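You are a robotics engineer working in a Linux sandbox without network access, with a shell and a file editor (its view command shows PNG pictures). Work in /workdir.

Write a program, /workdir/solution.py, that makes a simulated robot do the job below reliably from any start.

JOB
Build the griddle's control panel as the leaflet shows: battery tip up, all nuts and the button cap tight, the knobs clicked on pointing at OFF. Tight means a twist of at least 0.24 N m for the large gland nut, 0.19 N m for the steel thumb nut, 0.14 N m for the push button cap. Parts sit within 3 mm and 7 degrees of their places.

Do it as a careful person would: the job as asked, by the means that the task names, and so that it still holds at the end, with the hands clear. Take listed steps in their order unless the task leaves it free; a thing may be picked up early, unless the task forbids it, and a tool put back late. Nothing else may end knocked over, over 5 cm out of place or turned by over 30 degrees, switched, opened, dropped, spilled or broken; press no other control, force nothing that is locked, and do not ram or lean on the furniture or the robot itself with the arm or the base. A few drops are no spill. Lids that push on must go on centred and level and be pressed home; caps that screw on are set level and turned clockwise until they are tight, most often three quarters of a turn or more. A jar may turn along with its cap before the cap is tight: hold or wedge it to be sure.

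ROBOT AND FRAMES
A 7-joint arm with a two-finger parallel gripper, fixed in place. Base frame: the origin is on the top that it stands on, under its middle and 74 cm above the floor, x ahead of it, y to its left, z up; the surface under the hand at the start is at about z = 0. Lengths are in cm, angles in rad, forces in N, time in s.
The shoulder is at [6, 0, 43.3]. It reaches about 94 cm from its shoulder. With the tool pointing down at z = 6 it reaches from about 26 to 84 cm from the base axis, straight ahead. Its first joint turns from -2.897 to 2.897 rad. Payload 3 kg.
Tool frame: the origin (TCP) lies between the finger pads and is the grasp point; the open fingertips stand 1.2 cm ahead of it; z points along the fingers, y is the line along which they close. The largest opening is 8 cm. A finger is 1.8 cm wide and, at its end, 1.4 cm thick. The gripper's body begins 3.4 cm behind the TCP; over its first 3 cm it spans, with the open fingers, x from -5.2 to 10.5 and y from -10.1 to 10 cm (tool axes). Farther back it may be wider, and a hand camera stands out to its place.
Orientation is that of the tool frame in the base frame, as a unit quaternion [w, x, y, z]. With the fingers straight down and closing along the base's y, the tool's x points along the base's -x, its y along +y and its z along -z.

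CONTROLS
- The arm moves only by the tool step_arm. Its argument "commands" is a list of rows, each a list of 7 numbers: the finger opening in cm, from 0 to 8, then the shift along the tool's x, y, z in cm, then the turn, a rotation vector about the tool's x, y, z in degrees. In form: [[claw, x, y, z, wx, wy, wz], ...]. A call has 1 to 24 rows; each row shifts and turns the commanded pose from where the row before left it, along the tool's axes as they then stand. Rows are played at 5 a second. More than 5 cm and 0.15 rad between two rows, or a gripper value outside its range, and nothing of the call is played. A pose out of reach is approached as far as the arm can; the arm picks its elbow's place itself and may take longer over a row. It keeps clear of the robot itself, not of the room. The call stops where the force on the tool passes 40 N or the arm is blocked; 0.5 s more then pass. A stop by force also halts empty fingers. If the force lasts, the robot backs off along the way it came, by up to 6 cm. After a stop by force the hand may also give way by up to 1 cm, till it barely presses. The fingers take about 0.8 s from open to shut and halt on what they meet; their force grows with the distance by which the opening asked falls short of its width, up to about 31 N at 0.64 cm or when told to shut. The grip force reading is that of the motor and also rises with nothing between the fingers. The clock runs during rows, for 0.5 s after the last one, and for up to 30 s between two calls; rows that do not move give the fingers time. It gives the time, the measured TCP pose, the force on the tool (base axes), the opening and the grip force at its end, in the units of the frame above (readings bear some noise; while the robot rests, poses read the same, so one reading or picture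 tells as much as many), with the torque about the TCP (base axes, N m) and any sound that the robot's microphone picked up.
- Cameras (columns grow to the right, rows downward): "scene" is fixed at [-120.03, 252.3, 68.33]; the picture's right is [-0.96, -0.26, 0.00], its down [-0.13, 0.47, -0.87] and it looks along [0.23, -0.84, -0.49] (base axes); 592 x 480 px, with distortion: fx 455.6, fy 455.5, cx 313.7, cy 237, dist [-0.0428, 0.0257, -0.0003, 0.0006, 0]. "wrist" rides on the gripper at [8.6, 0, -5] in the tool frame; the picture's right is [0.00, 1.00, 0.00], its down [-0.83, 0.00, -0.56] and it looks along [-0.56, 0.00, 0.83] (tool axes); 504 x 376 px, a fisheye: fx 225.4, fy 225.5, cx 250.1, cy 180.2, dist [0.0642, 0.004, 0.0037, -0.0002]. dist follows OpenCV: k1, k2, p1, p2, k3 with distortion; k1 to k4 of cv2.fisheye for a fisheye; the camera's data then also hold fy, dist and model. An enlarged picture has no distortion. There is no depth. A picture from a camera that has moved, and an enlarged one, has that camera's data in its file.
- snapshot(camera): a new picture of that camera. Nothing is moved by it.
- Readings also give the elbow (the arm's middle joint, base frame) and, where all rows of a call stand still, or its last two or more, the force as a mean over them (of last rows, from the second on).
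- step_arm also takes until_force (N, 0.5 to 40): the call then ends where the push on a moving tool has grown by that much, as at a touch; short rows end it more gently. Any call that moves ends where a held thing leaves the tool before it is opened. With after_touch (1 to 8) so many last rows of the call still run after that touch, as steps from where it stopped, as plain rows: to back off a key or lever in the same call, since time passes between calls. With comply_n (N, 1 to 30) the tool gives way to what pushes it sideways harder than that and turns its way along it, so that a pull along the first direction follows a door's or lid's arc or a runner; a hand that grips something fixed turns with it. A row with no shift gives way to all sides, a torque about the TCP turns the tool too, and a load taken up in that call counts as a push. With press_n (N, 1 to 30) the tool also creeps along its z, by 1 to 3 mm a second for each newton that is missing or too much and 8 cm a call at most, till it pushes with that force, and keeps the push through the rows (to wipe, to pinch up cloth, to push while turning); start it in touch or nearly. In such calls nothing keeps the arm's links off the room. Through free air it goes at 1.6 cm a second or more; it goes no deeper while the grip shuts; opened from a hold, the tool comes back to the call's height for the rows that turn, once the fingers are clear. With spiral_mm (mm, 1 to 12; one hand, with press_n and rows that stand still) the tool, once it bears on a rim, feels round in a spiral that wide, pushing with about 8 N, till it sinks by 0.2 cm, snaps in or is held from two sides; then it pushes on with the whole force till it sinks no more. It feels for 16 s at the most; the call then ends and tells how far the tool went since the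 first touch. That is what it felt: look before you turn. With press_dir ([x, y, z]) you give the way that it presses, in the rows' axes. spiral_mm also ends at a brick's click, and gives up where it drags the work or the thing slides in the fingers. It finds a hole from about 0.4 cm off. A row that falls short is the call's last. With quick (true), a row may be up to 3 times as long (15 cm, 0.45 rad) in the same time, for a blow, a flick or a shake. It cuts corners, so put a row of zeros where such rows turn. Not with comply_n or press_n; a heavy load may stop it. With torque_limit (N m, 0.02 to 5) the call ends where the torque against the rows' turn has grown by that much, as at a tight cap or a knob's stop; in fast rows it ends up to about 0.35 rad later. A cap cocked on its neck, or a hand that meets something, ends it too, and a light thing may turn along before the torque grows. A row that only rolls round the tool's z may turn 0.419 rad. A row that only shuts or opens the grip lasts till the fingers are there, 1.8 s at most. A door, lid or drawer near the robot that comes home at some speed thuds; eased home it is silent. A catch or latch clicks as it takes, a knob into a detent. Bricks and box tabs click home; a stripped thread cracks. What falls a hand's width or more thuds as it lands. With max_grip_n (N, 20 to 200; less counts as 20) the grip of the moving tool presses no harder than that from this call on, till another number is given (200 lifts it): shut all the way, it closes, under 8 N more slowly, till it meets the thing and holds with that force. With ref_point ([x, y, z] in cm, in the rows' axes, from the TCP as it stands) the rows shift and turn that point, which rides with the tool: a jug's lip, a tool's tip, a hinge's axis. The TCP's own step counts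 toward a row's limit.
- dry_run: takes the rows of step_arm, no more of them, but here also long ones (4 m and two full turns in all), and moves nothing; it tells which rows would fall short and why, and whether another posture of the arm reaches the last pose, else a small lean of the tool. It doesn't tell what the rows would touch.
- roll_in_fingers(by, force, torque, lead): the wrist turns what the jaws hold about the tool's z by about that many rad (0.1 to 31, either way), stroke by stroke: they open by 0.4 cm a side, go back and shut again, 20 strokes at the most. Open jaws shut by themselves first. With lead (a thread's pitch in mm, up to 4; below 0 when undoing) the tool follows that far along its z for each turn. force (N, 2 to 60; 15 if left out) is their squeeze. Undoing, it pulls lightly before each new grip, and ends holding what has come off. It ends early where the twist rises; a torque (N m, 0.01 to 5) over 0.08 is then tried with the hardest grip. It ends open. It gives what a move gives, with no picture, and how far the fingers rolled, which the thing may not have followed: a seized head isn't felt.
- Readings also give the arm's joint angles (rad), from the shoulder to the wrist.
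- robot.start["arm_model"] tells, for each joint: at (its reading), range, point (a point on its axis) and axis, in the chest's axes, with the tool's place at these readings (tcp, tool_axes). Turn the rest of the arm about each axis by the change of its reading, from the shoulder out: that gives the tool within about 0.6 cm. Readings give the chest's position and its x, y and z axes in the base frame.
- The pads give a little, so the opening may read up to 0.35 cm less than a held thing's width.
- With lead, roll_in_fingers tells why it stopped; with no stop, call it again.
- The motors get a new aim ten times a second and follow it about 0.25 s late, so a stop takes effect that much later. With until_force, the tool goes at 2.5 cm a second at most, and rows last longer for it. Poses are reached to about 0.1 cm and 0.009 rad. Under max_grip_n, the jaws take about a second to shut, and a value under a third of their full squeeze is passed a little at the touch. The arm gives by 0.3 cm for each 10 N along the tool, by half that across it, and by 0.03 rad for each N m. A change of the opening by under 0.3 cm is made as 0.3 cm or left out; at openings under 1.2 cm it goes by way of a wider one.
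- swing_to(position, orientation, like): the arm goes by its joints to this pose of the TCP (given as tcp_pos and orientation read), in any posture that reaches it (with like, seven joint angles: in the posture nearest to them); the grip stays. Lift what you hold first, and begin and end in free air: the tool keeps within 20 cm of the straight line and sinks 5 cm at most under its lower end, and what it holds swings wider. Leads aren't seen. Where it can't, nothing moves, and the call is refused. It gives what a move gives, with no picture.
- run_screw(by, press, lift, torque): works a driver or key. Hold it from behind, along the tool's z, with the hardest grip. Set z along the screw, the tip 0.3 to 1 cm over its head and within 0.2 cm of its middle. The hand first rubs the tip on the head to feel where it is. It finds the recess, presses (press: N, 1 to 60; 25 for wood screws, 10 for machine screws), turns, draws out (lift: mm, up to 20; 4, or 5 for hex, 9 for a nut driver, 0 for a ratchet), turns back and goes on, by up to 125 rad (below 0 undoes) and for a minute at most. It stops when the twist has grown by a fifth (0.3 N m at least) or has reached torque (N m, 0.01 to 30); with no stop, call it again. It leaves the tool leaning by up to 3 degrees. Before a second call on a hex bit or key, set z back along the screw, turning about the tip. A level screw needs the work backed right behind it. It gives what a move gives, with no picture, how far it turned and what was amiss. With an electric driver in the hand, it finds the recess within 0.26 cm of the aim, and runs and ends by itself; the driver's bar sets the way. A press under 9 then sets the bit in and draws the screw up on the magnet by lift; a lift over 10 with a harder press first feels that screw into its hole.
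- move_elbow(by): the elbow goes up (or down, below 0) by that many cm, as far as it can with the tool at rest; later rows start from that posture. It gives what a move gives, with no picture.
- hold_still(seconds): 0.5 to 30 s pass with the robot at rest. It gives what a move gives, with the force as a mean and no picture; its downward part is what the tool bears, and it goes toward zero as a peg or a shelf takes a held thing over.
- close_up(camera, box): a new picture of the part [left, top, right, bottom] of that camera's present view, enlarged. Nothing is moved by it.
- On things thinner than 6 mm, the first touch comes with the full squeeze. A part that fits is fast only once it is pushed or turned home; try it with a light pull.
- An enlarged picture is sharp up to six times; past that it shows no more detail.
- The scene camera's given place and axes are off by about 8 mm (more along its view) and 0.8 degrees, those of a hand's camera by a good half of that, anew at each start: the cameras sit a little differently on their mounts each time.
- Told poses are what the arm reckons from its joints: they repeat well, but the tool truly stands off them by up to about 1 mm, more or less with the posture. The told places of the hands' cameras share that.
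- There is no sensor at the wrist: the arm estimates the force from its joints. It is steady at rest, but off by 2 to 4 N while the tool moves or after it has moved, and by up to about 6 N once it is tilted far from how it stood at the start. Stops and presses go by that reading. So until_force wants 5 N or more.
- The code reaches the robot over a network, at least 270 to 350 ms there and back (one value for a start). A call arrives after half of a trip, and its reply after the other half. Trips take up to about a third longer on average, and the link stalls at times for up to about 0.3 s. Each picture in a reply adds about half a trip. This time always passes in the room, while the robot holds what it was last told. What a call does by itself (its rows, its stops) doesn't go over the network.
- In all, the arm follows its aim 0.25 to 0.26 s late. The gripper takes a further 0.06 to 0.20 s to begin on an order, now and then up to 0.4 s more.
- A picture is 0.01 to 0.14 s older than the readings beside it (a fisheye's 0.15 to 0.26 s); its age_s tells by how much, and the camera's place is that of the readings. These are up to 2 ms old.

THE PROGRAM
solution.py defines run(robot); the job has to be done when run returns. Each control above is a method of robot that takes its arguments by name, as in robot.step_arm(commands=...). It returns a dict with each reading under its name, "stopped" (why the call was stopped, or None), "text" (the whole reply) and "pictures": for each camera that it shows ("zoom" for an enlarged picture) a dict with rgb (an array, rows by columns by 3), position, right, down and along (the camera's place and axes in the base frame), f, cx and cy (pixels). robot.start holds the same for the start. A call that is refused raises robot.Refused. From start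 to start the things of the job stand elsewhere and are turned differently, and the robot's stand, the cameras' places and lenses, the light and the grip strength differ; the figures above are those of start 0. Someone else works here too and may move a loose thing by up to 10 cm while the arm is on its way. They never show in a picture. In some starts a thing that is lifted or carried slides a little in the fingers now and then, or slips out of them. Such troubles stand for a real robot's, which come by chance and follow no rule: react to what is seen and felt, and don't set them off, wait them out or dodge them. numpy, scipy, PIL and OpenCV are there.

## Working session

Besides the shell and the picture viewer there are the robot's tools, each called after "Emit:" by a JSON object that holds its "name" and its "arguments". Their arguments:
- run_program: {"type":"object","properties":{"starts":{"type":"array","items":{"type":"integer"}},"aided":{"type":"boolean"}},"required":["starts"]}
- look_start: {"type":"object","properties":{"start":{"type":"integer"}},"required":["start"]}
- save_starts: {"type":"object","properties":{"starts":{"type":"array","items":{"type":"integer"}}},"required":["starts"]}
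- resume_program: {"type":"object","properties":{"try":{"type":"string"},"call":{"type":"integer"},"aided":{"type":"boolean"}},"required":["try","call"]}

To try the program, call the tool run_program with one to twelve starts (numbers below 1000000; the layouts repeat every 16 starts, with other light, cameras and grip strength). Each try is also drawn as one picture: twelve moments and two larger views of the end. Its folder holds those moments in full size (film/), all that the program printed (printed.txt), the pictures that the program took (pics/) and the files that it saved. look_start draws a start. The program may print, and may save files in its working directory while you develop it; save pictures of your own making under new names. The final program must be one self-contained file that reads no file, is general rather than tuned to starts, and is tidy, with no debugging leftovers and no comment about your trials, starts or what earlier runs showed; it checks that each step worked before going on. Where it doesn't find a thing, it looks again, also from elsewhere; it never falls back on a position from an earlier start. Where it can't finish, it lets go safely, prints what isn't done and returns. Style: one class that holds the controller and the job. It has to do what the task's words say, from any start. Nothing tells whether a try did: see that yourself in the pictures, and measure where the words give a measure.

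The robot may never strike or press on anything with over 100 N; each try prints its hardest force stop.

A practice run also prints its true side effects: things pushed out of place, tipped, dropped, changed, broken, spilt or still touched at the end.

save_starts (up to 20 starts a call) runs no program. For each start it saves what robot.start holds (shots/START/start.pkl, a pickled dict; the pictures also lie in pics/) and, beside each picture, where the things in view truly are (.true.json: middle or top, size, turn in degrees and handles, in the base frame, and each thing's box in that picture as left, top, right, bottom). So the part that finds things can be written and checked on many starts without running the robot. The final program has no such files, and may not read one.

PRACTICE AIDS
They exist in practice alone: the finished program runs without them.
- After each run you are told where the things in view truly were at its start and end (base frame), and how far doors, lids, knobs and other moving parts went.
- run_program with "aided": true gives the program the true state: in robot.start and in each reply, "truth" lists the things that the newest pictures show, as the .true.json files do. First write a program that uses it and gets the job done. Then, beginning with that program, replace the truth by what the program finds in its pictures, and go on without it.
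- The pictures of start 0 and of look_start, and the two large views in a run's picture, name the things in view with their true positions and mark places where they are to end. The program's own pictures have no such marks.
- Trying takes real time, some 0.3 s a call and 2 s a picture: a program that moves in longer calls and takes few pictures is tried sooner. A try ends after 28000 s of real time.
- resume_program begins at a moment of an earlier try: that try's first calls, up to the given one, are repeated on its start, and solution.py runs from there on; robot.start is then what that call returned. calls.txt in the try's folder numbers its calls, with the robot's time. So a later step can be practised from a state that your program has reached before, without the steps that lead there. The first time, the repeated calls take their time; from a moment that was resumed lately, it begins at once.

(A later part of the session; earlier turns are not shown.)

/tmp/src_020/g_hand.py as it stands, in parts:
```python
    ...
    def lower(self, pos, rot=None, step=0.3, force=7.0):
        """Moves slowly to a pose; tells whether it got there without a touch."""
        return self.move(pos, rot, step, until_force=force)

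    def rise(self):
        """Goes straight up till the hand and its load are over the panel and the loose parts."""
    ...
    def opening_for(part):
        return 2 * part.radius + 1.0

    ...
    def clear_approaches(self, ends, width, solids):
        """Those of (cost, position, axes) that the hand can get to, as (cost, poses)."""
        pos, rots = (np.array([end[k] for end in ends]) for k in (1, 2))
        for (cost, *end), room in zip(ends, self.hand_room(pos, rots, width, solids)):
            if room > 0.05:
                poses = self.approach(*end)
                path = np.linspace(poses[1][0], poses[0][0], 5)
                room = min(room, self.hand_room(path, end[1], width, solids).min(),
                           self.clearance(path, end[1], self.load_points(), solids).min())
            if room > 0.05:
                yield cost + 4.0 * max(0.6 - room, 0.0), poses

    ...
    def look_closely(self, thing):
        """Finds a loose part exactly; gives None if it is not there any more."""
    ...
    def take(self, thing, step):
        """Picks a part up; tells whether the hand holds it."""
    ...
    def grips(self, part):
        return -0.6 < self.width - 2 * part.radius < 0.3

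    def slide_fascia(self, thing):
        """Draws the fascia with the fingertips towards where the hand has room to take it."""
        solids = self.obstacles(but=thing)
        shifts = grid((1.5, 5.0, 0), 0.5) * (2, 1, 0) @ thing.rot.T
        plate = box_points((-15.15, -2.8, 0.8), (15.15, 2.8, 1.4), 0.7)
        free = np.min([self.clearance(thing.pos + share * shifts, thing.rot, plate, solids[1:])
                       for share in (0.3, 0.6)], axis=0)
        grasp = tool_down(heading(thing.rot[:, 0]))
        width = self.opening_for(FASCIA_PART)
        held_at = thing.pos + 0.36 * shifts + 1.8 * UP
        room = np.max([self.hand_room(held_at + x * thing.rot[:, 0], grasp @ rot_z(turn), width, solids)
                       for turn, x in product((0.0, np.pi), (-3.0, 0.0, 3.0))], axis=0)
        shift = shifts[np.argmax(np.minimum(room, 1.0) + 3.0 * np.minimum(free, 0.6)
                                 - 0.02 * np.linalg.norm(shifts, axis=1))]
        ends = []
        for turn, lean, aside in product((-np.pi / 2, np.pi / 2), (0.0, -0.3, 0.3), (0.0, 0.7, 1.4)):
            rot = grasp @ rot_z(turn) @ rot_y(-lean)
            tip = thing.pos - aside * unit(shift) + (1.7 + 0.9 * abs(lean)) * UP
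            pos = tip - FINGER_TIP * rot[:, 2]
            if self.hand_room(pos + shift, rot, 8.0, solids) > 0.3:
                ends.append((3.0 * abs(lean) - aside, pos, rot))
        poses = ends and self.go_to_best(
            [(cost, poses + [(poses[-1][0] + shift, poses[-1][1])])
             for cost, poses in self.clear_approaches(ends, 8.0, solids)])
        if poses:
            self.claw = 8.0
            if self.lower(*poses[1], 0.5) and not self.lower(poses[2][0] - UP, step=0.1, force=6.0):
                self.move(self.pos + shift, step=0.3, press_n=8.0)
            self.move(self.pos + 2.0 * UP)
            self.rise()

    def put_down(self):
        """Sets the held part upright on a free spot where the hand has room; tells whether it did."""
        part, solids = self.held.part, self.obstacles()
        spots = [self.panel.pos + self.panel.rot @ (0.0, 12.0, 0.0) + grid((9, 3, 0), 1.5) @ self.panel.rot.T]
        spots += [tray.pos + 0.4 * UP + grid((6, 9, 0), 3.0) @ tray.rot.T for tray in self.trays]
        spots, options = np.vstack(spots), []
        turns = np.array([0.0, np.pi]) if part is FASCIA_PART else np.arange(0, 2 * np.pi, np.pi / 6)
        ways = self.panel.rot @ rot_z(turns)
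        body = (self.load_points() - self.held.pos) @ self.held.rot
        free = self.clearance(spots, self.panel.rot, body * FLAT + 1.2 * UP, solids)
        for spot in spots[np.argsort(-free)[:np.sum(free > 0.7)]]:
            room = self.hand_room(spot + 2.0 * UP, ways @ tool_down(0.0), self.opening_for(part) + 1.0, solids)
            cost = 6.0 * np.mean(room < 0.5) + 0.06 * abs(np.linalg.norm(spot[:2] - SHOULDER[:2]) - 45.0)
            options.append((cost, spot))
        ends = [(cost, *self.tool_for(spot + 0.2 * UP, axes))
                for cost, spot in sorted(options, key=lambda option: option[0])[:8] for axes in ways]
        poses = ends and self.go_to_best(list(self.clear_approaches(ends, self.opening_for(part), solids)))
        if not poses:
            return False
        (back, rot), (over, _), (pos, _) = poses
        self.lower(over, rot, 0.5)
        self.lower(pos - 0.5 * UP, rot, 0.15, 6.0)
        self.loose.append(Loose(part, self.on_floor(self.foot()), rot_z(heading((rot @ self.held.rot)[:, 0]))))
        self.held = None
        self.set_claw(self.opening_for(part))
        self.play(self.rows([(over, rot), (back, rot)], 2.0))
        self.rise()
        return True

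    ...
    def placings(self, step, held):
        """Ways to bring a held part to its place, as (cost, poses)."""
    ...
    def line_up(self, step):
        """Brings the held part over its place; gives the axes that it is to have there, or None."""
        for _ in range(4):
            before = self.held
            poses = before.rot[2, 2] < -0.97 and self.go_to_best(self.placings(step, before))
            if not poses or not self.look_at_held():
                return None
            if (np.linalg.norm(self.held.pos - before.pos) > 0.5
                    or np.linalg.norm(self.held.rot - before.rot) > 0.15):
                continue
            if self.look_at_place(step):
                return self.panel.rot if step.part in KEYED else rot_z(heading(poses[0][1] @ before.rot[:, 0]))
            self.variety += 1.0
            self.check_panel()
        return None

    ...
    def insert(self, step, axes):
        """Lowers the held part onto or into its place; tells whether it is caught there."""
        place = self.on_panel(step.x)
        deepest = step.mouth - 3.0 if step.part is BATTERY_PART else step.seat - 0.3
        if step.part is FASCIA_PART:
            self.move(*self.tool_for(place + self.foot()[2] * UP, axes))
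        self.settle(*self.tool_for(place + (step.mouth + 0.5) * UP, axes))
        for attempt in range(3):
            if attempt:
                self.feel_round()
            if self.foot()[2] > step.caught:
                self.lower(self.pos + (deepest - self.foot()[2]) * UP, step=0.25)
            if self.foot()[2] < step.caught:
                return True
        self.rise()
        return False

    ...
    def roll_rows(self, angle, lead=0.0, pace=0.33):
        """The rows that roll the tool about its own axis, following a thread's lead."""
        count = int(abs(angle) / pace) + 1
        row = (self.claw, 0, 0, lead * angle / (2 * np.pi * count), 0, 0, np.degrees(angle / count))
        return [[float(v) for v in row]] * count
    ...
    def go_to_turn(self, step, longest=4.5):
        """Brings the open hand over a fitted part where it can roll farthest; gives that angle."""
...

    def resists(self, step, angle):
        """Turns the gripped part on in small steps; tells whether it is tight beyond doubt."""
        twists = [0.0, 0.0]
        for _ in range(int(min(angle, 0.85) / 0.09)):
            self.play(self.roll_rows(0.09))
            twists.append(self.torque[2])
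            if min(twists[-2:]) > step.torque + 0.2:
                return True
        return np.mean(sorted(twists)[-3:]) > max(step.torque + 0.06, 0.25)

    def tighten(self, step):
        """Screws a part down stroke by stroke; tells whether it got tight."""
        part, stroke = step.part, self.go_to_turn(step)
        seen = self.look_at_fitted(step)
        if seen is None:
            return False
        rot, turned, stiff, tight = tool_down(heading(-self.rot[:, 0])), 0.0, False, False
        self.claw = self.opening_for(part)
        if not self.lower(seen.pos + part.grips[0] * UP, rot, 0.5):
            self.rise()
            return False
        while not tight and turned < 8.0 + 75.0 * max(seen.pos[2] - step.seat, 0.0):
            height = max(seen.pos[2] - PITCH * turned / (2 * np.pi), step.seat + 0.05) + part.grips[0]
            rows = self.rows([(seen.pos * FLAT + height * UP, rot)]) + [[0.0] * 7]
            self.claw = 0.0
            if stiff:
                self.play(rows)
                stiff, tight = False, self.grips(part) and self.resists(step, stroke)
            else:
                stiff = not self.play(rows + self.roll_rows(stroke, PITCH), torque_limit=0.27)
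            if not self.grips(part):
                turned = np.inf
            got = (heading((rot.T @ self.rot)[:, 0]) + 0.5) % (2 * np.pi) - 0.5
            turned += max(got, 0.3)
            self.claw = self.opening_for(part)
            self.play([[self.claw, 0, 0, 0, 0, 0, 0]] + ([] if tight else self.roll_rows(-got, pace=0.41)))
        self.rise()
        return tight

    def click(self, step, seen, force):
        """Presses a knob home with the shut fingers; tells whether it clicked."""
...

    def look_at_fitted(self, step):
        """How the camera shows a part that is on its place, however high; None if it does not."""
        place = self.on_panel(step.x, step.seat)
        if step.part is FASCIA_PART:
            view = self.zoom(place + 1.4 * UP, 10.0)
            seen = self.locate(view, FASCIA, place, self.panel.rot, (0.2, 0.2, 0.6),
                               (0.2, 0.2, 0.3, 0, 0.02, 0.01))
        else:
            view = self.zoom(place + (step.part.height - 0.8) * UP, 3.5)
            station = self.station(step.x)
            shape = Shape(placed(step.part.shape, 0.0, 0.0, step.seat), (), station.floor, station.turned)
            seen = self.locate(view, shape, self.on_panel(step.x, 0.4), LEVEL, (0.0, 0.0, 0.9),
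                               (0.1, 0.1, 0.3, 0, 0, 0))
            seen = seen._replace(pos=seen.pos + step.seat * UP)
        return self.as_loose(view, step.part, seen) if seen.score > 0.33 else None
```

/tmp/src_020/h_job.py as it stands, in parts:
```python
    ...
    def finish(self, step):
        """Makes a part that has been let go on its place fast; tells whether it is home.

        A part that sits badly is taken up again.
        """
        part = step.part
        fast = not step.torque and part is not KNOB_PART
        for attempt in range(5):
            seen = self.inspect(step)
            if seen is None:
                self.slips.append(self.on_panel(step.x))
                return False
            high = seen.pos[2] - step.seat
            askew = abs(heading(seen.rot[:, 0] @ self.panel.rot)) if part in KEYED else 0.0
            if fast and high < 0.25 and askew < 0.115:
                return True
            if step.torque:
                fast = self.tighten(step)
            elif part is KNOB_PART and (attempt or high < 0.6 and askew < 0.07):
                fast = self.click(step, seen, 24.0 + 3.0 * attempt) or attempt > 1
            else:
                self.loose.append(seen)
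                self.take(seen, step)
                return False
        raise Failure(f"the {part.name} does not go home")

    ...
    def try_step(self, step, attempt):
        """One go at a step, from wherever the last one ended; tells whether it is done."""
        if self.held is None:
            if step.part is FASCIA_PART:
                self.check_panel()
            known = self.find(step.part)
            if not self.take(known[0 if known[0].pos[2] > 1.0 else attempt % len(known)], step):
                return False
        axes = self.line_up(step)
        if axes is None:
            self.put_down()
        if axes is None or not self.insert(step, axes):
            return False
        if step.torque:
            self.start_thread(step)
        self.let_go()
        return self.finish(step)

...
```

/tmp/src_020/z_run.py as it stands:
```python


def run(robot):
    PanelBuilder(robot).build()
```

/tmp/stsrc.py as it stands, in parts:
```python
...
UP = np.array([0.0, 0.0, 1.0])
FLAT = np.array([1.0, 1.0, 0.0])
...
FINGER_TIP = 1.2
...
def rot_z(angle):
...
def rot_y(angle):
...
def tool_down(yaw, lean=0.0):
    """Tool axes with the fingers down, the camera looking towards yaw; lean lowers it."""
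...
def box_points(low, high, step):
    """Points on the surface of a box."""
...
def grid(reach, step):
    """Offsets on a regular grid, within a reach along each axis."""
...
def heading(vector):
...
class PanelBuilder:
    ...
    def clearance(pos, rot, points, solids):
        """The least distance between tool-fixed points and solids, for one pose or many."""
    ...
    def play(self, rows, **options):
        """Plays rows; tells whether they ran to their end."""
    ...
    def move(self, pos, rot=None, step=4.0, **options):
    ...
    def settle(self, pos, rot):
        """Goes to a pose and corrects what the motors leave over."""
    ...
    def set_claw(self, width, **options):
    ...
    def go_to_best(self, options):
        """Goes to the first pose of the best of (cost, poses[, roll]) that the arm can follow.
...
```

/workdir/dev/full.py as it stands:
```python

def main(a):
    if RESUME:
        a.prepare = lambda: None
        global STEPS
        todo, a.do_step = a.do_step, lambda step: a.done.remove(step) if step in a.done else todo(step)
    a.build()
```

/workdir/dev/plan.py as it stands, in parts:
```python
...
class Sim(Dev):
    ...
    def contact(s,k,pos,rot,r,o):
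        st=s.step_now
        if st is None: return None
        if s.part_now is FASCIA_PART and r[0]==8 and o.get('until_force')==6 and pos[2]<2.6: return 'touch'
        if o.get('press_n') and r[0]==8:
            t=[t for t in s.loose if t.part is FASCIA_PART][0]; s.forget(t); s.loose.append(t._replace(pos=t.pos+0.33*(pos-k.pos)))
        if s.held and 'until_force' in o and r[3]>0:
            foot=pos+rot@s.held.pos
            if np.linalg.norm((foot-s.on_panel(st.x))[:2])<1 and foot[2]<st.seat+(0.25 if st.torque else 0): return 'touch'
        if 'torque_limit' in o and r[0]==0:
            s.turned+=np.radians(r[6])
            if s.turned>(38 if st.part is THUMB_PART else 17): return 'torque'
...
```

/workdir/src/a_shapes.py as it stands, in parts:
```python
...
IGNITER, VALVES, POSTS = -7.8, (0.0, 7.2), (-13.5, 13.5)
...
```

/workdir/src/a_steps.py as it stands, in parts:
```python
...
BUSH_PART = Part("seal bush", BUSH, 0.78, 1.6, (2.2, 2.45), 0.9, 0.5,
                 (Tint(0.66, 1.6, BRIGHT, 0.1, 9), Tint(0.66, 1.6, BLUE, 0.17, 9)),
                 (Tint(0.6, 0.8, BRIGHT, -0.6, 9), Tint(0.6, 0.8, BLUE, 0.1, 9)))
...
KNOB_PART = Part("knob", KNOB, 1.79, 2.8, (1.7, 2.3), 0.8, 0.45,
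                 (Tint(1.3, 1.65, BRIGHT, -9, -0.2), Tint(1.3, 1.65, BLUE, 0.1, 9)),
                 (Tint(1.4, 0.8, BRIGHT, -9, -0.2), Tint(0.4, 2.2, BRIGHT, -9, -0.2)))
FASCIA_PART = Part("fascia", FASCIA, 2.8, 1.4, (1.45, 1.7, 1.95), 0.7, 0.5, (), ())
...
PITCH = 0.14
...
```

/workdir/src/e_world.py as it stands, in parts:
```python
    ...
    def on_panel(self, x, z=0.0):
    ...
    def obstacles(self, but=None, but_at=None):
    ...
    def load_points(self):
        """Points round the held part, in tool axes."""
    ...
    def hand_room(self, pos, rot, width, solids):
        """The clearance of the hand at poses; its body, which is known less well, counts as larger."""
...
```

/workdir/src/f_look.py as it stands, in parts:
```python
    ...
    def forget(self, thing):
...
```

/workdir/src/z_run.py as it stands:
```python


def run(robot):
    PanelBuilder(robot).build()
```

```bash
cd /workdir; cp -r src /tmp/src_021; python - <<'E'
import re
p='src/g_hand.py'; s=open(p).read()
old=s[s.index("    def slide_fascia"):s.index("    def put_down")]
new='''    def slide_fascia(self, thing):
        """Draws the fascia, with the fingertips in its valve holes, to where the hand has room."""
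        solids = self.obstacles(but=thing)
        shifts = grid((1.5, 5.0, 0), 0.25) * (2, 1, 0) @ thing.rot.T
        plate = box_points((-15.15, -2.8, 0.8), (15.15, 2.8, 1.4), 0.7)
        free = np.min([self.clearance(thing.pos + share * shifts, thing.rot, plate, solids[1:])
                       for share in (0.5, 1.0)], axis=0)
        grasp, width = tool_down(heading(thing.rot[:, 0])), self.opening_for(FASCIA_PART)
        room = np.max([self.hand_room(thing.pos + shifts + x * thing.rot[:, 0] + 1.8 * UP,
                                      grasp @ rot_z(turn), width, solids[1:])
                       for turn, x in product((0.0, np.pi), (-3.0, 0.0, 3.0))], axis=0)
        shift = shifts[np.argmax(np.minimum(room, 1.0) + 3.0 * np.minimum(free, 0.6)
                                 - 0.02 * np.linalg.norm(shifts, axis=1))]
        holes, width, ends = thing.pos + np.mean(VALVES) * thing.rot[:, 0], np.ptp(VALVES) - 1.4, []
        for turn, lean in product((-np.pi / 2, np.pi / 2), (-0.4, 0.4, -0.25, 0.25)):
            rot = grasp @ rot_z(turn) @ rot_y(-lean)
            pos = holes - 0.5 * rot[:, 2] * FLAT + 2.3 * UP
            if self.hand_room(pos + shift, rot, width, solids) > 0.3:
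                ends.append((-5.0 * abs(lean), pos, rot))
        poses = ends and self.go_to_best(
            [(cost, poses + [(poses[-1][0] + shift, poses[-1][1])])
             for cost, poses in self.clear_approaches(ends, width, solids)])
        seen = poses and self.look_closely(thing)
        if seen and np.linalg.norm(seen.pos - thing.pos) < 0.6:
            over, pos = (pos + seen.pos - thing.pos for pos, _ in poses[1:3])
            rot, self.claw = seen.rot @ thing.rot.T @ poses[0][1], width
            if self.lower(over, rot, 0.5):
                self.lower(pos - 0.5 * UP, rot, 0.1, 6.0)
                self.move(self.pos + 0.15 * UP)
                self.lower(self.pos + shift, force=12.0)
            self.move(self.pos + 2.0 * UP)
            self.rise()

'''
s=s.replace(old,new)
s=s.replace('''                room = min(room, self.hand_room(path, end[1], width, solids).min(),
                           self.clearance(path, end[1], self.load_points(), solids).min())
''','''                room = min(room, self.hand_room(path, end[1], width, solids).min())
                if self.held is not None:
                    room = min(room, self.clearance(path, end[1], self.load_points(), solids).min())
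''')
s=s.replace('''            poses = before.rot[2, 2] < -0.97 and self.go_to_best(self.placings(step, before))
''','''            upright = before.rot[2, 2] < -0.97 and self.grips(step.part)
            poses = upright and self.go_to_best(self.placings(step, before))
''')
s=s.replace('''        place = self.on_panel(step.x)
        deepest =''','''        place, self.snapped = self.on_panel(step.x), False
        deepest =''')
old=s[s.index("    def resists"):s.index("    def look_at_fitted")]
new='''    def resists(self, step, angle):
        """Turns the gripped part on in small steps; tells whether it is tight.

        A tight part stays behind, so that its corners push the fingers apart.
        """
        widths, twists = [self.width], [0.0]
        for _ in range(int(min(angle, 1.2) / 0.09)):
            self.play(self.roll_rows(0.09))
            widths.append(self.width)
            twists.append(self.torque[2])
            if self.width - min(widths) > 0.06 and np.ptp(twists) > step.torque + 0.06:
                return True
            if len(widths) > 4 and np.ptp(widths) < 0.015:
                break
        return False

    def tighten(self, step):
        """Screws a part down stroke by stroke; tells whether it got tight."""
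        part, stroke = step.part, self.go_to_turn(step)
        seen = self.look_at_fitted(step)
        if seen is None:
            return False
        rot, turned, stiff, tight = tool_down(heading(-self.rot[:, 0])), 0.0, False, False
        expected = 65.0 * max(seen.pos[2] - step.seat, 0.0)
        self.claw = self.opening_for(part)
        if not self.lower(seen.pos + part.grips[0] * UP, rot, 0.5):
            self.rise()
            return False
        while not tight and turned < 1.2 * expected + 16.0:
            height = max(seen.pos[2] - PITCH * turned / (2 * np.pi), step.seat + 0.05) + part.grips[0]
            rows = self.rows([(seen.pos * FLAT + height * UP, rot)]) + [[0.0] * 7]
            self.claw = 0.0
            if stiff:
                self.play(rows)
                stiff, tight = False, self.grips(part) and self.resists(step, stroke)
            else:
                free = self.play(rows + self.roll_rows(stroke, PITCH), torque_limit=0.27)
                stiff = not free or turned + stroke > expected
            if not self.grips(part):
                turned = np.inf
            got = (heading((rot.T @ self.rot)[:, 0]) + 0.5) % (2 * np.pi) - 0.5
            turned += max(got, 0.3)
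            self.claw = self.opening_for(part)
            self.play([[self.claw, 0, 0, 0, 0, 0, 0]] + ([] if tight else self.roll_rows(-got, pace=0.41)))
        self.rise()
        return tight

    def click(self, step, seen, force):
        """Presses a knob home with the shut fingers; tells whether it clicked."""
        self.go_to_turn(step, 0.6)
        self.set_claw(0.0)
        touch = seen.pos + (step.part.height + FINGER_TIP) * UP
        self.settle(touch + 0.4 * UP, tool_down(heading(-self.rot[:, 0])))
        self.lower(touch - 1.25 * UP, step=0.07, force=force)
        self.move(touch + 3.0 * UP, step=2.0)
        self.set_claw(self.opening_for(step.part))
        return self.snapped

'''
s=s.replace(old,new)
open(p,'w').write(s)
p='src/h_job.py'; s=open(p).read()
s=s.replace("fast = not step.torque and part is not KNOB_PART","fast = self.snapped if part is KNOB_PART else not step.torque")
s=s.replace("if fast and high < 0.25 and askew < 0.115:","if fast and high < (0.5 if part is BUSH_PART else 0.25) and askew < 0.115:")
s=s.replace('''                self.take(seen, step)
                return False
''','''                if self.take(seen, step):
                    return False
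                self.loose = [thing for thing in self.loose if thing.pos[2] < 1.0]
''')
s=s.replace("self.take(known[0 if known[0].pos[2] > 1.0 else attempt % len(known)], step)","self.take(known[attempt % len(known)], step)")
open(p,'w').write(s)
p='dev/plan.py'; s=open(p).read()
s=s.replace("""        if s.part_now is FASCIA_PART and r[0]==8 and o.get('until_force')==6 and pos[2]<2.6: return 'touch'
        if o.get('press_n') and r[0]==8:
            t=[t for t in s.loose if t.part is FASCIA_PART][0]; s.forget(t); s.loose.append(t._replace(pos=t.pos+0.33*(pos-k.pos)))""","""        if s.part_now is FASCIA_PART and not s.held and o.get('until_force')==6 and pos[2]<2.3: return 'touch'
        if o.get('until_force')==12 and s.part_now is FASCIA_PART:
            t=[t for t in s.loose if t.part is FASCIA_PART][0]; s.forget(t); s.loose.append(t._replace(pos=t.pos+FLAT*(pos-k.pos)))""")
open(p,'w').write(s)
E
time OMP_NUM_THREADS=1 python dev/playall.py 2>&1 | cut -c1-260
```

```text
0 t944 cpu50  spi:28 spi:35 bus:31 bus:33 nut:93 nut:104 bat:30 fas(2):54 nut(2):143 nut:177 cap:73 bez:30 bez:30 kno:44 kno:40
    ['short at [23.   7.7 14.2]', 'short at [23.   7.7 14.2]', 'gla stroke 1.4', 'gla stroke 1.0', 'slide 1.7', 'down thumb nut 20 True', 'thu stroke 1.0']
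1 t747 cpu31  spi:30 spi:29 bus:33 nut:81 nut:81 bat:26 fas:33 nut:112 nut:106 cap:71 bez:29 bez:32 kno:46 kno:38
    ['gla stroke 2.4', 'gla stroke 2.1']
2 t889 cpu50  spi:40 spi:36 bus:34 bus:33 nut:71 nut:72 bat:26 fas(2):56 nut:110 nut(2):180 cap:74 bez:30 bez:37 kno:46 kno:43
    ['slide 2.0', 'down thumb nut 43 True', 'thu stroke 1.7']
3 t867 cpu62  spi:28 spi:29 bus:31 bus:31 nut:73 nut:85 bat:28 fas(2):56 nut(2):143 nut:147 cap:74 bez:28 bez:31 kno:41 kno:40
    ['gla stroke 1.7', 'slide 3.0', 'down thumb nut 20 True', 'thu stroke 1.5']
4 t886 cpu58  spi:28 spi:29 bus:31 bus:33 nut:74 nut:91 bat:29 fas(2):57 nut(2):140 nut:154 cap:77 bez:29 bez:31 kno:41 kno:41
    ['gla stroke 1.4', 'slide 3.6', 'down thumb nut 43 True', 'thu stroke 1.3']
5 t811 cpu52  spi:28 spi:29 bus:31 bus:33 nut:75 nut:70 bat:24 fas(2):55 nut:106 nut:136 cap:75 bez:29 bez:31 kno:41 kno:47
    ['slide 2.7', 'thu stroke 1.7']
6 t745 cpu50  spi:24 spi:26 bus:28 bus:28 nut:67 nut:71 bat:24 fas(2):53 nut:106 nut:104 cap:73 bez:31 bez:29 kno:37 kno:42
    ['slide 2.5']
7 t869 cpu46  spi:28 spi:33 bus:31 bus:33 nut:83 nut:104 bat:29 fas(2):55 nut:106 nut:154 cap:70 bez:31 bez:30 kno:40 kno:40
    ['short at [ 20.7 -11.5  14.2]', 'short at [ 20.7 -11.5  14.2]', 'gla stroke 2.0', 'gla stroke 1.0', 'slide 2.2', 'thu stroke 1.2']
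8 t897 cpu52  spi:28 spi:29 bus:31 bus:29 nut:80 nut:93 bat:29 fas(2):56 nut(2):146 nut:152 cap:72 bez:30 bez:31 kno:49 kno:41
    ['gla stroke 1.9', 'gla stroke 1.4', 'slide 1.6', 'down thumb nut 20 True', 'thu stroke 1.4']
9 t825 cpu58  spi:25 spi:28 bus:35 bus:37 nut:76 nut:70 bat:25 fas(2):53 nut:108 nut(2):141 cap:73 bez:30 bez:37 kno:46 kno:39
    ['slide 2.3', 'down thumb nut 43 True']
10 t843 cpu46  spi:28 spi:29 bus:32 bus:32 nut:88 nut:78 bat:28 fas(2):55 nut:141 nut:103 cap:86 bez:29 bez:30 kno:42 kno:40
    ['gla stroke 1.5', 'gla stroke 2.4', 'slide 3.2', 'thu stroke 1.6', 'but stroke 1.5']
11 t810 cpu28  spi:28 spi:29 bus:31 bus:33 nut:82 nut:77 bat:24 fas:33 nut:107 nut:137 cap:72 bez:32 bez:31 kno:44 kno:48
    ['gla stroke 2.0', 'gla stroke 1.9', 'thu stroke 1.7']
12 t825 cpu45  spi:28 spi:29 bus:31 bus:31 nut:73 nut:79 bat:29 fas(2):57 nut:106 nut:143 cap:73 bez:29 bez:31 kno:43 kno:40
    ['gla stroke 2.1', 'slide 3.8', 'thu stroke 1.7']
13 t886 cpu39  spi:28 spi:35 bus:31 bus:31 nut:101 nut:101 bat:30 fas(2):55 nut:109 nut:153 cap:70 bez:29 bez:30 kno:41 kno:40
    ['short at [23.3  4.4 14.2]', 'short at [23.3  4.4 14.2]', 'gla stroke 1.0', 'gla stroke 1.0', 'slide 3.2', 'thu stroke 1.3']
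14 t700 cpu44  spi:28 spi:29 bus:32 bus:33 nut:73 bat:30 fas(2):57 nut:107 nut:102 cap:70 bez:29 bez:29 kno:40 kno:40
    ['slide 3.6']
15 t840 cpu57  spi:28 spi:27 bus:31 bus:31 nut:75 nut:71 bat:24 fas(2):52 nut(2):143 nut:142 cap:74 bez:32 bez:29 kno:41 kno:40
    ['slide 1.3', 'down thumb nut 43 True', 'thu stroke 1.7']
real	6m38.444s
user	12m31.745s
sys	0m18.036s
```

```bash
cd /workdir; python build.py dev/full.py
```

```text
1789 lines
```

Emit:
{"name": "run_program", "arguments": {"starts": [16,19,20,23,24,29]}}

```text
start 16: the program ran to its end; ended at 1474 s after 735 calls; force stops 0; side effects: none; picture: runs/022_start16/film.png
truly, at the start (base frame, cm): gas manifold middle [24.1, 14.9, 4.0], turned -96.0 degrees; black fascia panel middle [37.7, 14.5, 0.7], turned -85.0 degrees; brass valve spindle middle [38.0, 51.0, 4.1], turned -90.0 degrees; white seal bush middle [21.6, 53.7, 1.2], turned -47.0 degrees; chrome bezel middle [27.5, -8.8, 1.2], turned -137.0 degrees; brass valve spindle middle [38.0, 39.0, 4.1], turned -90.0 degrees; white seal bush middle [24.5, 42.9, 1.2], turned -113.0 degrees; chrome bezel middle [32.3, -21.0, 1.2], turned -78.0 degrees; red igniter battery middle [38.0, 45.0, 2.9], turned -90.0 degrees; large gland nut middle [28.0, 51.2, 1.3], turned -85.0 degrees; steel thumb nut middle [21.3, -8.2, 1.2], turned -90.0 degrees; burner knob middle [34.3, -6.1, 1.8], turned -110.0 degrees; large gland nut middle [19.3, 41.4, 1.3], turned -24.0 degrees; steel thumb nut middle [21.2, -14.4, 1.2], turned -90.0 degrees; burner knob middle [40.6, -23.0, 1.8], turned 11.0 degrees; push button cap middle [21.2, -21.1, 1.6], turned -90.0 degrees
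truly, at the end (base frame, cm): gas manifold middle [24.3, 14.8, 4.0], turned -96.0 degrees; black fascia panel middle [24.1, 14.8, 6.0], turned -96.0 degrees; chrome bezel middle [24.0, 14.8, 6.9], turned -84.0 degrees; chrome bezel middle [23.3, 7.6, 6.9], turned -145.0 degrees; steel thumb nut middle [22.7, 1.4, 7.4], turned 109.0 degrees; burner knob middle [24.0, 14.8, 9.3], turned -97.0 degrees; steel thumb nut middle [25.4, 28.2, 7.4], turned 179.0 degrees; burner knob middle [23.3, 7.6, 9.3], turned -97.0 degrees; push button cap middle [24.8, 22.5, 8.1], turned -79.0 degrees; control panel leaflet middle [55.4, 14.3, 13.3], turned -89.0 degrees; valve part tray middle [29.4, 45.0, 0.8], turned -90.0 degrees; knob tray middle [30.0, -14.7, 0.7], turned -90.0 degrees
The control panel is built.
 spi:36 spi:36 bus:43 bus:39 nut:153 nut:195 bat:44 fas(2):87 nut(2):199 nut:256 cap:108 bez:37 bez:40 kno:57 kno:51 | calls 712 time 1473 cpu 105

start 19: the program ran to its end; ended at 107 s after 30 calls; force stops 0; side effects: none; picture: runs/022_start19/film.png
truly, at the start (base frame, cm): gas manifold middle [30.9, -2.3, 4.0], turned -139.0 degrees; black fascia panel middle [42.5, -13.7, 0.7], turned -140.0 degrees; brass valve spindle middle [66.5, 12.8, 4.1], turned -135.0 degrees; white seal bush middle [58.1, 21.1, 1.2], turned -18.0 degrees; chrome bezel middle [17.5, -25.7, 1.2], turned 140.0 degrees; brass valve spindle middle [58.0, 4.3, 4.1], turned -135.0 degrees; white seal bush middle [57.2, 12.3, 1.2], turned -10.0 degrees; large gland nut middle [52.7, 24.5, 1.3], turned -179.0 degrees; steel thumb nut middle [14.8, -16.6, 1.2], turned -95.0 degrees; burner knob middle [22.8, -30.5, 1.8], turned -135.0 degrees; large gland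 nut middle [47.4, 17.0, 1.3], turned -135.0 degrees; burner knob middle [16.9, -34.4, 1.8], turned -31.0 degrees
truly, at the end (base frame, cm): gas manifold middle [30.9, -2.3, 4.0], turned -139.0 degrees; black fascia panel middle [42.5, -13.7, 0.7], turned -140.0 degrees; brass valve spindle middle [66.5, 12.8, 4.1], turned -135.0 degrees; white seal bush middle [58.1, 21.1, 1.2], turned -18.0 degrees; chrome bezel middle [17.5, -25.7, 1.2], turned 140.0 degrees; brass valve spindle middle [58.0, 4.3, 4.1], turned -135.0 degrees; chrome bezel middle [10.3, -30.8, 1.2], turned -135.0 degrees; red igniter battery middle [64.3, 6.7, 2.9], turned -72.0 degrees; large gland nut middle [52.7, 24.5, 1.3], turned -179.0 degrees; steel thumb nut middle [14.8, -16.6, 1.2], turned -95.0 degrees; burner knob middle [22.8, -30.5, 1.8], turned -135.0 degrees; large gland nut middle [47.4, 17.0, 1.3], turned -135.0 degrees; steel thumb nut middle [10.5, -23.5, 1.2], turned -20.0 degrees; burner knob middle [16.9, -34.4, 1.8], turned -31.0 degrees; push button cap middle [3.1, -26.2, 1.6], turned -135.0 degrees; control panel leaflet middle [52.6, -26.4, 13.3], turned -133.0 degrees
Stopped: the manifold, the leaflet and the trays were not all found.
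Not done: valve spindle, valve spindle, seal bush, seal bush, gland nut, gland nut, battery, fascia, thumb nut, thumb nut, button cap, bezel, bezel, knob, knob.
 | calls 30 time 106 cpu 61

start 20: the program ran to its end; ended at 1372 s after 697 calls; force stops 0; side effects: none; picture: runs/022_start20/film.png
truly, at the start (base frame, cm): gas manifold middle [30.3, -2.3, 4.0], turned -138.0 degrees; black fascia panel middle [42.2, -15.5, 0.7], turned -135.0 degrees; brass valve spindle middle [66.5, 12.8, 4.1], turned -135.0 degrees; white seal bush middle [57.5, 29.9, 0.8], turned -126.0 degrees; chrome bezel middle [21.1, -24.3, 1.2], turned 49.0 degrees; brass valve spindle middle [58.0, 4.3, 4.1], turned -135.0 degrees; white seal bush middle [53.1, 7.0, 1.2], turned 136.0 degrees; red igniter battery middle [64.1, 9.9, 2.9], turned 65.0 degrees; large gland nut middle [60.4, 22.5, 1.3], turned 18.0 degrees; burner knob middle [22.8, -30.5, 1.8], turned -135.0 degrees; large gland nut middle [48.1, 12.5, 1.3], turned 176.0 degrees; valve part tray middle [56.2, 14.5, 0.8], turned -135.0 degrees; control panel leaflet middle [48.0, -31.3, 13.3], turned -137.0 degrees
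truly, at the end (base frame, cm): gas manifold middle [30.3, -2.5, 4.0], turned -138.0 degrees; black fascia panel middle [30.2, -2.2, 6.0], turned -138.0 degrees; chrome bezel middle [30.2, -2.3, 6.8], turned 120.0 degrees; chrome bezel middle [24.9, -7.1, 6.8], turned -19.0 degrees; steel thumb nut middle [20.1, -11.3, 7.4], turned -78.0 degrees; burner knob middle [30.1, -2.3, 9.3], turned -140.0 degrees; steel thumb nut middle [40.1, 6.8, 7.4], turned -111.0 degrees; burner knob middle [24.8, -7.1, 9.3], turned -138.0 degrees; push button cap middle [35.9, 3.0, 8.1], turned 156.0 degrees; control panel leaflet middle [48.0, -31.3, 13.3], turned -137.0 degrees; valve part tray middle [56.2, 14.6, 0.8], turned -135.0 degrees; camp grill firebox middle [29.2, 0.2, -11.4], turned -135.0 degrees; knob tray middle [13.8, -27.9, 0.7], turned -135.0 degrees
SLIP 61 [66.32 12.74 13.45]
The control panel is built.
 spi:33 spi(2):51 bus:40 bus(5):94 nut:103 nut:125 bat:38 fas(3):129 nut(2):185 nut:215 cap:99 bez:36 bez:37 kno:50 kno:52 | calls 673 time 1372 cpu 130

start 23: the program ran to its end; ended at 1300 s after 680 calls; force stops 1, the hardest at 40 N; side effects: none; picture: runs/022_start23/film.png
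truly, at the start (base frame, cm): gas manifold middle [26.0, -6.6, 4.0], turned -135.0 degrees; black fascia panel middle [36.8, -18.5, 0.7], turned -133.0 degrees; brass valve spindle middle [62.9, 9.2, 4.1], turned -135.0 degrees; white seal bush middle [59.0, 15.3, 1.2], turned -10.0 degrees; brass valve spindle middle [54.4, 0.7, 4.1], turned -135.0 degrees; white seal bush middle [50.8, 16.5, 1.2], turned 73.0 degrees; red igniter battery middle [62.0, 4.7, 2.9], turned -30.0 degrees; large gland nut middle [48.7, 21.1, 1.3], turned 37.0 degrees; burner knob middle [17.8, -33.1, 1.8], turned 88.0 degrees; large gland nut middle [40.8, 10.1, 1.3], turned -140.0 degrees; burner knob middle [15.4, -42.0, 1.8], turned 138.0 degrees; valve part tray middle [52.6, 10.9, 0.8], turned -135.0 degrees; camp grill knob middle [41.1, 31.2, -13.7], turned -135.0 degrees; small grease cup middle [32.4, 22.5, -13.3], turned -135.0 degrees; camp grill knob middle [45.6, 35.7, -13.7], turned -135.0 degrees; small cooking plate middle [48.9, 18.3, -13.6], turned -135.0 degrees
truly, at the end (base frame, cm): gas manifold middle [26.0, -7.0, 4.0], turned -134.0 degrees; black fascia panel middle [25.8, -6.8, 6.0], turned -134.0 degrees; chrome bezel middle [25.8, -6.8, 6.8], turned -146.0 degrees; chrome bezel middle [20.7, -12.0, 6.8], turned -1.0 degrees; steel thumb nut middle [35.1, 2.9, 7.4], turned -18.0 degrees; burner knob middle [25.8, -6.8, 9.3], turned -135.0 degrees; steel thumb nut middle [16.4, -16.6, 7.4], turned -1.0 degrees; burner knob middle [20.8, -12.0, 9.3], turned -131.0 degrees; push button cap middle [31.2, -1.2, 8.1], turned -72.0 degrees; control panel leaflet middle [47.7, -31.5, 13.3], turned -136.0 degrees; valve part tray middle [52.6, 11.0, 0.8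], turned -135.0 degrees; knob tray middle [10.3, -31.5, 0.7], turned -135.0 degrees
The control panel is built.
 spi:34 spi:35 bus:41 bus:37 nut:134 nut:176 bat:36 fas(2):84 nut:143 nut:201 cap:94 bez:35 bez:38 kno:52 kno(3):95 | calls 670 time 1299 cpu 103

start 24: the program ran to its end; ended at 104 s after 30 calls; force stops 0; side effects: none; picture: runs/022_start24/film.png
truly, at the start (base frame, cm): gas manifold middle [25.4, 14.5, 4.0], turned -94.0 degrees; black fascia panel middle [38.4, 13.6, 0.7], turned -96.0 degrees; brass valve spindle middle [38.8, 52.0, 4.1], turned -93.0 degrees; white seal bush middle [41.6, 36.8, 1.2], turned 146.0 degrees; chrome bezel middle [26.1, -13.2, 1.2], turned 26.0 degrees; brass valve spindle middle [38.1, 40.0, 4.1], turned -93.0 degrees; white seal bush middle [22.1, 47.3, 1.2], turned 175.0 degrees; chrome bezel middle [29.0, -19.5, 1.2], turned -90.0 degrees; red igniter battery middle [38.4, 46.0, 2.9], turned -93.0 degrees; large gland nut middle [25.6, 54.9, 1.3], turned 86.0 degrees; steel thumb nut middle [20.7, -8.5, 1.2], turned -90.0 degrees; burner knob middle [37.1, -8.1, 1.8], turned -150.0 degrees; large gland nut middle [24.7, 42.6, 1.3], turned 129.0 degrees; steel thumb nut middle [20.7, -14.7, 1.2], turned -90.0 degrees; burner knob middle [39.1, -23.4, 1.8], turned -117.0 degrees; push button cap middle [22.5, -22.8, 1.6], turned 83.0 degrees
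truly, at the end (base frame, cm): gas manifold middle [25.4, 14.5, 4.0], turned -94.0 degrees; black fascia panel middle [38.4, 13.6, 0.7], turned -96.0 degrees; brass valve spindle middle [38.8, 52.0, 4.1], turned -93.0 degrees; white seal bush middle [41.6, 36.8, 1.2], turned 146.0 degrees; chrome bezel middle [26.1, -13.2, 1.2], turned 26.0 degrees; brass valve spindle middle [38.1, 40.0, 4.1], turned -93.0 degrees; white seal bush middle [22.1, 47.3, 1.2], turned 175.0 degrees; chrome bezel middle [29.0, -19.5, 1.2], turned -90.0 degrees; red igniter battery middle [38.4, 46.0, 2.9], turned -93.0 degrees; large gland nut middle [25.6, 54.9, 1.3], turned 86.0 degrees; steel thumb nut middle [20.7, -8.5, 1.2], turned -90.0 degrees; burner knob middle [37.1, -8.1, 1.8], turned -150.0 degrees; large gland nut middle [24.7, 42.6, 1.3], turned 129.0 degrees; steel thumb nut middle [20.7, -14.7, 1.2], turned -90.0 degrees; burner knob middle [39.1, -23.4, 1.8], turned -117.0 degrees; push button cap middle [22.5, -22.8, 1.6], turned 83.0 degrees
Stopped: the manifold, the leaflet and the trays were not all found.
Not done: valve spindle, valve spindle, seal bush, seal bush, gland nut, gland nut, battery, fascia, thumb nut, thumb nut, button cap, bezel, bezel, knob, knob.
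 | calls 30 time 103 cpu 60

start 29: the program ran to its end; ended at 1317 s after 647 calls; force stops 0; side effects: none; picture: runs/022_start29/film.png
truly, at the start (base frame, cm): gas manifold middle [23.5, 11.6, 4.0], turned -90.0 degrees; black fascia panel middle [39.8, 10.9, 0.7], turned -88.0 degrees; brass valve spindle middle [38.0, 46.0, 4.1], turned -90.0 degrees; chrome bezel middle [29.5, -14.2, 1.2], turned -92.0 degrees; brass valve spindle middle [38.0, 34.0, 4.1], turned -90.0 degrees; white seal bush middle [26.2, 31.4, 1.2], turned -81.0 degrees; chrome bezel middle [29.2, -23.2, 1.2], turned -92.0 degrees; red igniter battery middle [38.0, 40.0, 2.9], turned -90.0 degrees; large gland nut middle [21.1, 46.7, 1.3], turned 80.0 degrees; steel thumb nut middle [21.3, -11.9, 1.2], turned -92.0 degrees; burner knob middle [37.2, -12.8, 1.8], turned -74.0 degrees; large gland nut middle [23.0, 38.2, 1.3], turned 114.0 degrees; steel thumb nut middle [21.1, -18.1, 1.2], turned -92.0 degrees; burner knob middle [35.9, -26.8, 1.8], turned 34.0 degrees; push button cap middle [23.1, -24.9, 1.6], turned 115.0 degrees; valve part tray middle [29.5, 40.0, 0.8], turned -90.0 degrees
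truly, at the end (base frame, cm): gas manifold middle [23.6, 11.4, 4.0], turned -90.0 degrees; black fascia panel middle [23.3, 11.4, 6.0], turned -89.0 degrees; chrome bezel middle [23.3, 4.2, 6.8], turned -17.0 degrees; chrome bezel middle [23.3, 11.3, 6.8], turned -107.0 degrees; steel thumb nut middle [23.2, 24.9, 7.4], turned -19.0 degrees; burner knob middle [23.3, 11.4, 9.3], turned -90.0 degrees; steel thumb nut middle [23.4, -2.1, 7.4], turned -51.0 degrees; burner knob middle [23.4, 4.2, 9.3], turned -85.0 degrees; push button cap middle [23.3, 19.2, 8.1], turned -125.0 degrees; control panel leaflet middle [55.7, 0.6, 13.3], turned -91.0 degrees; valve part tray middle [29.5, 40.0, 0.8], turned -90.0 degrees; knob tray middle [29.9, -18.7, 0.7], turned -92.0 degrees
The control panel is built.
 spi:34 spi:36 bus:38 bus:38 nut:143 nut:155 bat:37 fas(2):86 nut:145 nut:211 cap:86 bez(2):64 bez:36 kno:54 kno(2):82 | calls 640 time 1316 cpu 97
```

```bash
cd /workdir; for s in 19 24; do grep -E "hunt" runs/022_start$s/log.txt | cut -c1-150; done; for s in 16 20 23 29; do grep -E "hunt" runs/022_start$s/log.txt | head -5| cut -c1-150; done; grep -h "hunt" runs/01[78]*/log.txt | awk '{print $2,$4}' | sort | awk '{a[$1]=a[$1]" "substr($2,3)} END{for(k in a) print k,a[k]}'
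```

```text
     hunt MANIFOLD v3 s0.25 31.52 -2.23 -0.00 d -8.48 -2.23 -0.00 yaw -139.9 tilt 0.0
     hunt LEAFLET v3 s0.48 45.78 -19.87 -0.00 d 0.10 -0.81 0.00 yaw -133.7 tilt 0.0
     hunt TRAY v3 s0.62 56.75 13.40 -0.00 d -0.94 0.13 0.00 yaw -135.4 tilt 0.0
     hunt TRAY v3 s0.53 14.91 -28.02 -0.00 d 3.13 -2.65 -0.00 yaw -135.5 tilt 0.0
     hunt FASCIA v3 s0.41 43.07 -14.18 -0.00 d 1.89 -0.47 0.00 yaw -138.4 tilt 0.0
     hunt MANIFOLD v3 s0.24 31.60 -2.41 -0.00 d -8.40 -2.41 -0.00 yaw -140.4 tilt 0.0
     hunt LEAFLET v3 s0.57 46.04 -20.01 -0.00 d 0.42 -0.64 0.00 yaw -134.3 tilt 0.0
     hunt TRAY v3 s0.58 56.84 13.07 -0.00 d -1.06 0.21 0.00 yaw -135.9 tilt 0.0
     hunt TRAY v3 s0.54 15.42 -27.50 -0.00 d 3.76 -2.12 0.00 yaw -135.9 tilt 0.0
     hunt FASCIA v3 s0.42 43.12 -14.48 -0.00 d 1.96 -0.51 0.00 yaw -140.3 tilt 0.0
     hunt MANIFOLD v3 s0.28 31.77 -2.73 -0.00 d -8.23 -2.73 -0.00 yaw -139.2 tilt 0.0
     hunt LEAFLET v3 s0.57 46.08 -19.95 -0.00 d -0.05 -0.55 0.00 yaw -134.7 tilt 0.0
     hunt TRAY v3 s0.60 56.75 13.13 -0.00 d -1.01 0.06 -0.00 yaw -135.7 tilt 0.0
     hunt TRAY v3 s0.52 15.21 -27.56 -0.00 d 2.91 -1.46 0.00 yaw -135.1 tilt 0.0
     hunt FASCIA v3 s0.45 43.25 -14.20 -0.00 d 1.69 -0.10 0.00 yaw -140.0 tilt 0.0
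     hunt MANIFOLD v3 s0.40 24.95 13.22 -0.00 d -15.05 13.22 -0.00 yaw -93.6 tilt 0.0
     hunt LEAFLET v3 s0.47 45.78 13.99 0.00 d -1.13 2.15 -0.00 yaw -89.9 tilt 0.0
     hunt TRAY v3 s0.76 29.57 44.92 0.00 d -2.26 2.07 -0.00 yaw -93.3 tilt 0.0
     hunt TRAY v3 s0.71 29.08 -15.21 0.00 d 1.03 1.82 -0.00 yaw -89.8 tilt 0.0
     hunt FASCIA v3 s0.42 37.89 12.53 0.00 d -2.03 0.25 -0.00 yaw -98.8 tilt 0.0
     hunt MANIFOLD v3 s0.36 24.91 13.43 0.00 d -15.09 13.43 0.00 yaw -92.6 tilt 0.0
     hunt LEAFLET v3 s0.48 45.42 14.26 -0.00 d -1.47 1.81 -0.00 yaw -91.4 tilt 0.0
     hunt TRAY v3 s0.76 29.90 44.96 0.00 d -1.36 1.79 0.00 yaw -93.2 tilt 0.0
     hunt TRAY v3 s0.71 29.00 -15.21 0.00 d 0.44 1.55 -0.00 yaw -89.4 tilt 0.0
     hunt FASCIA v3 s0.45 37.58 12.57 0.00 d -2.31 -0.19 -0.00 yaw -97.3 tilt 0.0
     hunt MANIFOLD v3 s0.38 24.62 13.48 -0.00 d -15.38 13.48 -0.00 yaw -93.3 tilt 0.0
     hunt LEAFLET v3 s0.39 45.91 14.28 -0.00 d -0.67 2.07 0.00 yaw -89.1 tilt 0.0
     hunt TRAY v3 s0.75 29.69 44.96 0.00 d -1.64 1.81 0.00 yaw -93.4 tilt 0.0
     hunt TRAY v3 s0.71 28.89 -15.06 0.00 d 1.01 1.69 -0.00 yaw -89.8 tilt 0.0
     hunt FASCIA v3 s0.48 37.37 13.22 0.00 d -2.23 0.61 0.00 yaw -96.6 tilt 0.0
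     hunt MANIFOLD v3 s0.61 23.59 15.24 0.00 d -16.41 15.24 0.00 yaw -96.2 tilt 0.0
     hunt LEAFLET v3 s0.91 45.31 14.39 -0.00 d -0.15 1.53 0.00 yaw -88.3 tilt 0.0
     hunt TRAY v3 s0.81 29.03 44.38 -0.00 d -2.78 -0.15 0.00 yaw -89.7 tilt 0.0
     hunt TRAY v3 s0.80 29.91 -14.27 0.00 d 4.60 0.85 0.00 yaw -89.8 tilt 0.0
     hunt FASCIA v3 s0.76 37.40 14.82 0.00 d -1.10 1.21 0.00 yaw -85.2 tilt 0.0
     hunt MANIFOLD v3 s0.41 29.90 -2.65 -0.00 d -10.10 -2.65 -0.00 yaw -139.3 tilt 0.0
     hunt LEAFLET v3 s0.70 40.45 -24.36 -0.00 d -3.80 -5.04 0.00 yaw -135.3 tilt 0.0
     hunt TRAY v3 s0.73 55.43 13.39 -0.00 d -0.46 0.26 0.00 yaw -135.3 tilt 0.0
     hunt TRAY v3 s0.68 13.43 -28.16 -0.00 d 3.01 -2.15 -0.00 yaw -135.2 tilt 0.0
     hunt FASCIA v3 s0.60 41.51 -15.79 -0.00 d 1.82 -1.77 0.00 yaw -135.3 tilt 0.0
     hunt MANIFOLD v3 s0.61 25.91 -6.38 -0.00 d -14.09 -6.38 -0.00 yaw -134.3 tilt 0.0
     hunt LEAFLET v3 s0.87 40.92 -24.44 -0.00 d -0.73 -2.68 0.00 yaw -135.7 tilt 0.0
     hunt TRAY v3 s0.82 52.62 11.06 -0.00 d 2.17 -0.53 0.00 yaw -134.9 tilt 0.0
     hunt TRAY v3 s0.82 10.46 -31.37 -0.00 d 1.94 -0.04 0.00 yaw -134.8 tilt 0.0
     hunt FASCIA v3 s0.78 36.91 -18.29 -0.00 d 0.27 -1.42 0.00 yaw -132.7 tilt 0.0
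     hunt MANIFOLD v3 s0.53 22.77 11.49 0.00 d -17.23 11.49 0.00 yaw -90.2 tilt 0.0
     hunt LEAFLET v3 s0.96 45.24 0.89 -0.00 d 0.47 -10.53 0.00 yaw -90.2 tilt 0.0
     hunt TRAY v3 s0.81 28.82 39.69 0.00 d 0.96 -1.78 -0.00 yaw -89.4 tilt 0.0
     hunt TRAY v3 s0.76 29.34 -18.46 0.00 d 1.66 0.07 0.00 yaw -91.4 tilt 0.0
     hunt FASCIA v3 s0.71 39.16 10.95 0.00 d 1.40 -0.49 0.00 yaw -87.9 tilt 0.0
FASCIA  .56 .59 .64 .65 .69 .71 .73 .74 .75 .76 .77 .79 .79 .79 .80 .80 .80 .81 .81 .82 .82 .83 .86 .89 .89 .89 .90 .90 .90 .90 .91 .91
TRAY  .63 .66 .71 .72 .72 .73 .73 .74 .74 .74 .75 .75 .77 .78 .78 .78 .78 .78 .79 .79 .79 .79 .79 .79 .80 .80 .81 .81 .82 .82 .82 .85
MANIFOLD  .41 .42 .49 .51 .52 .52 .52 .55 .56 .58 .61 .61 .61 .62 .63 .63
LEAFLET  .52 .63 .66 .68 .75 .79 .80 .80 .80 .81 .82 .84 .84 .88 .93 .94
```

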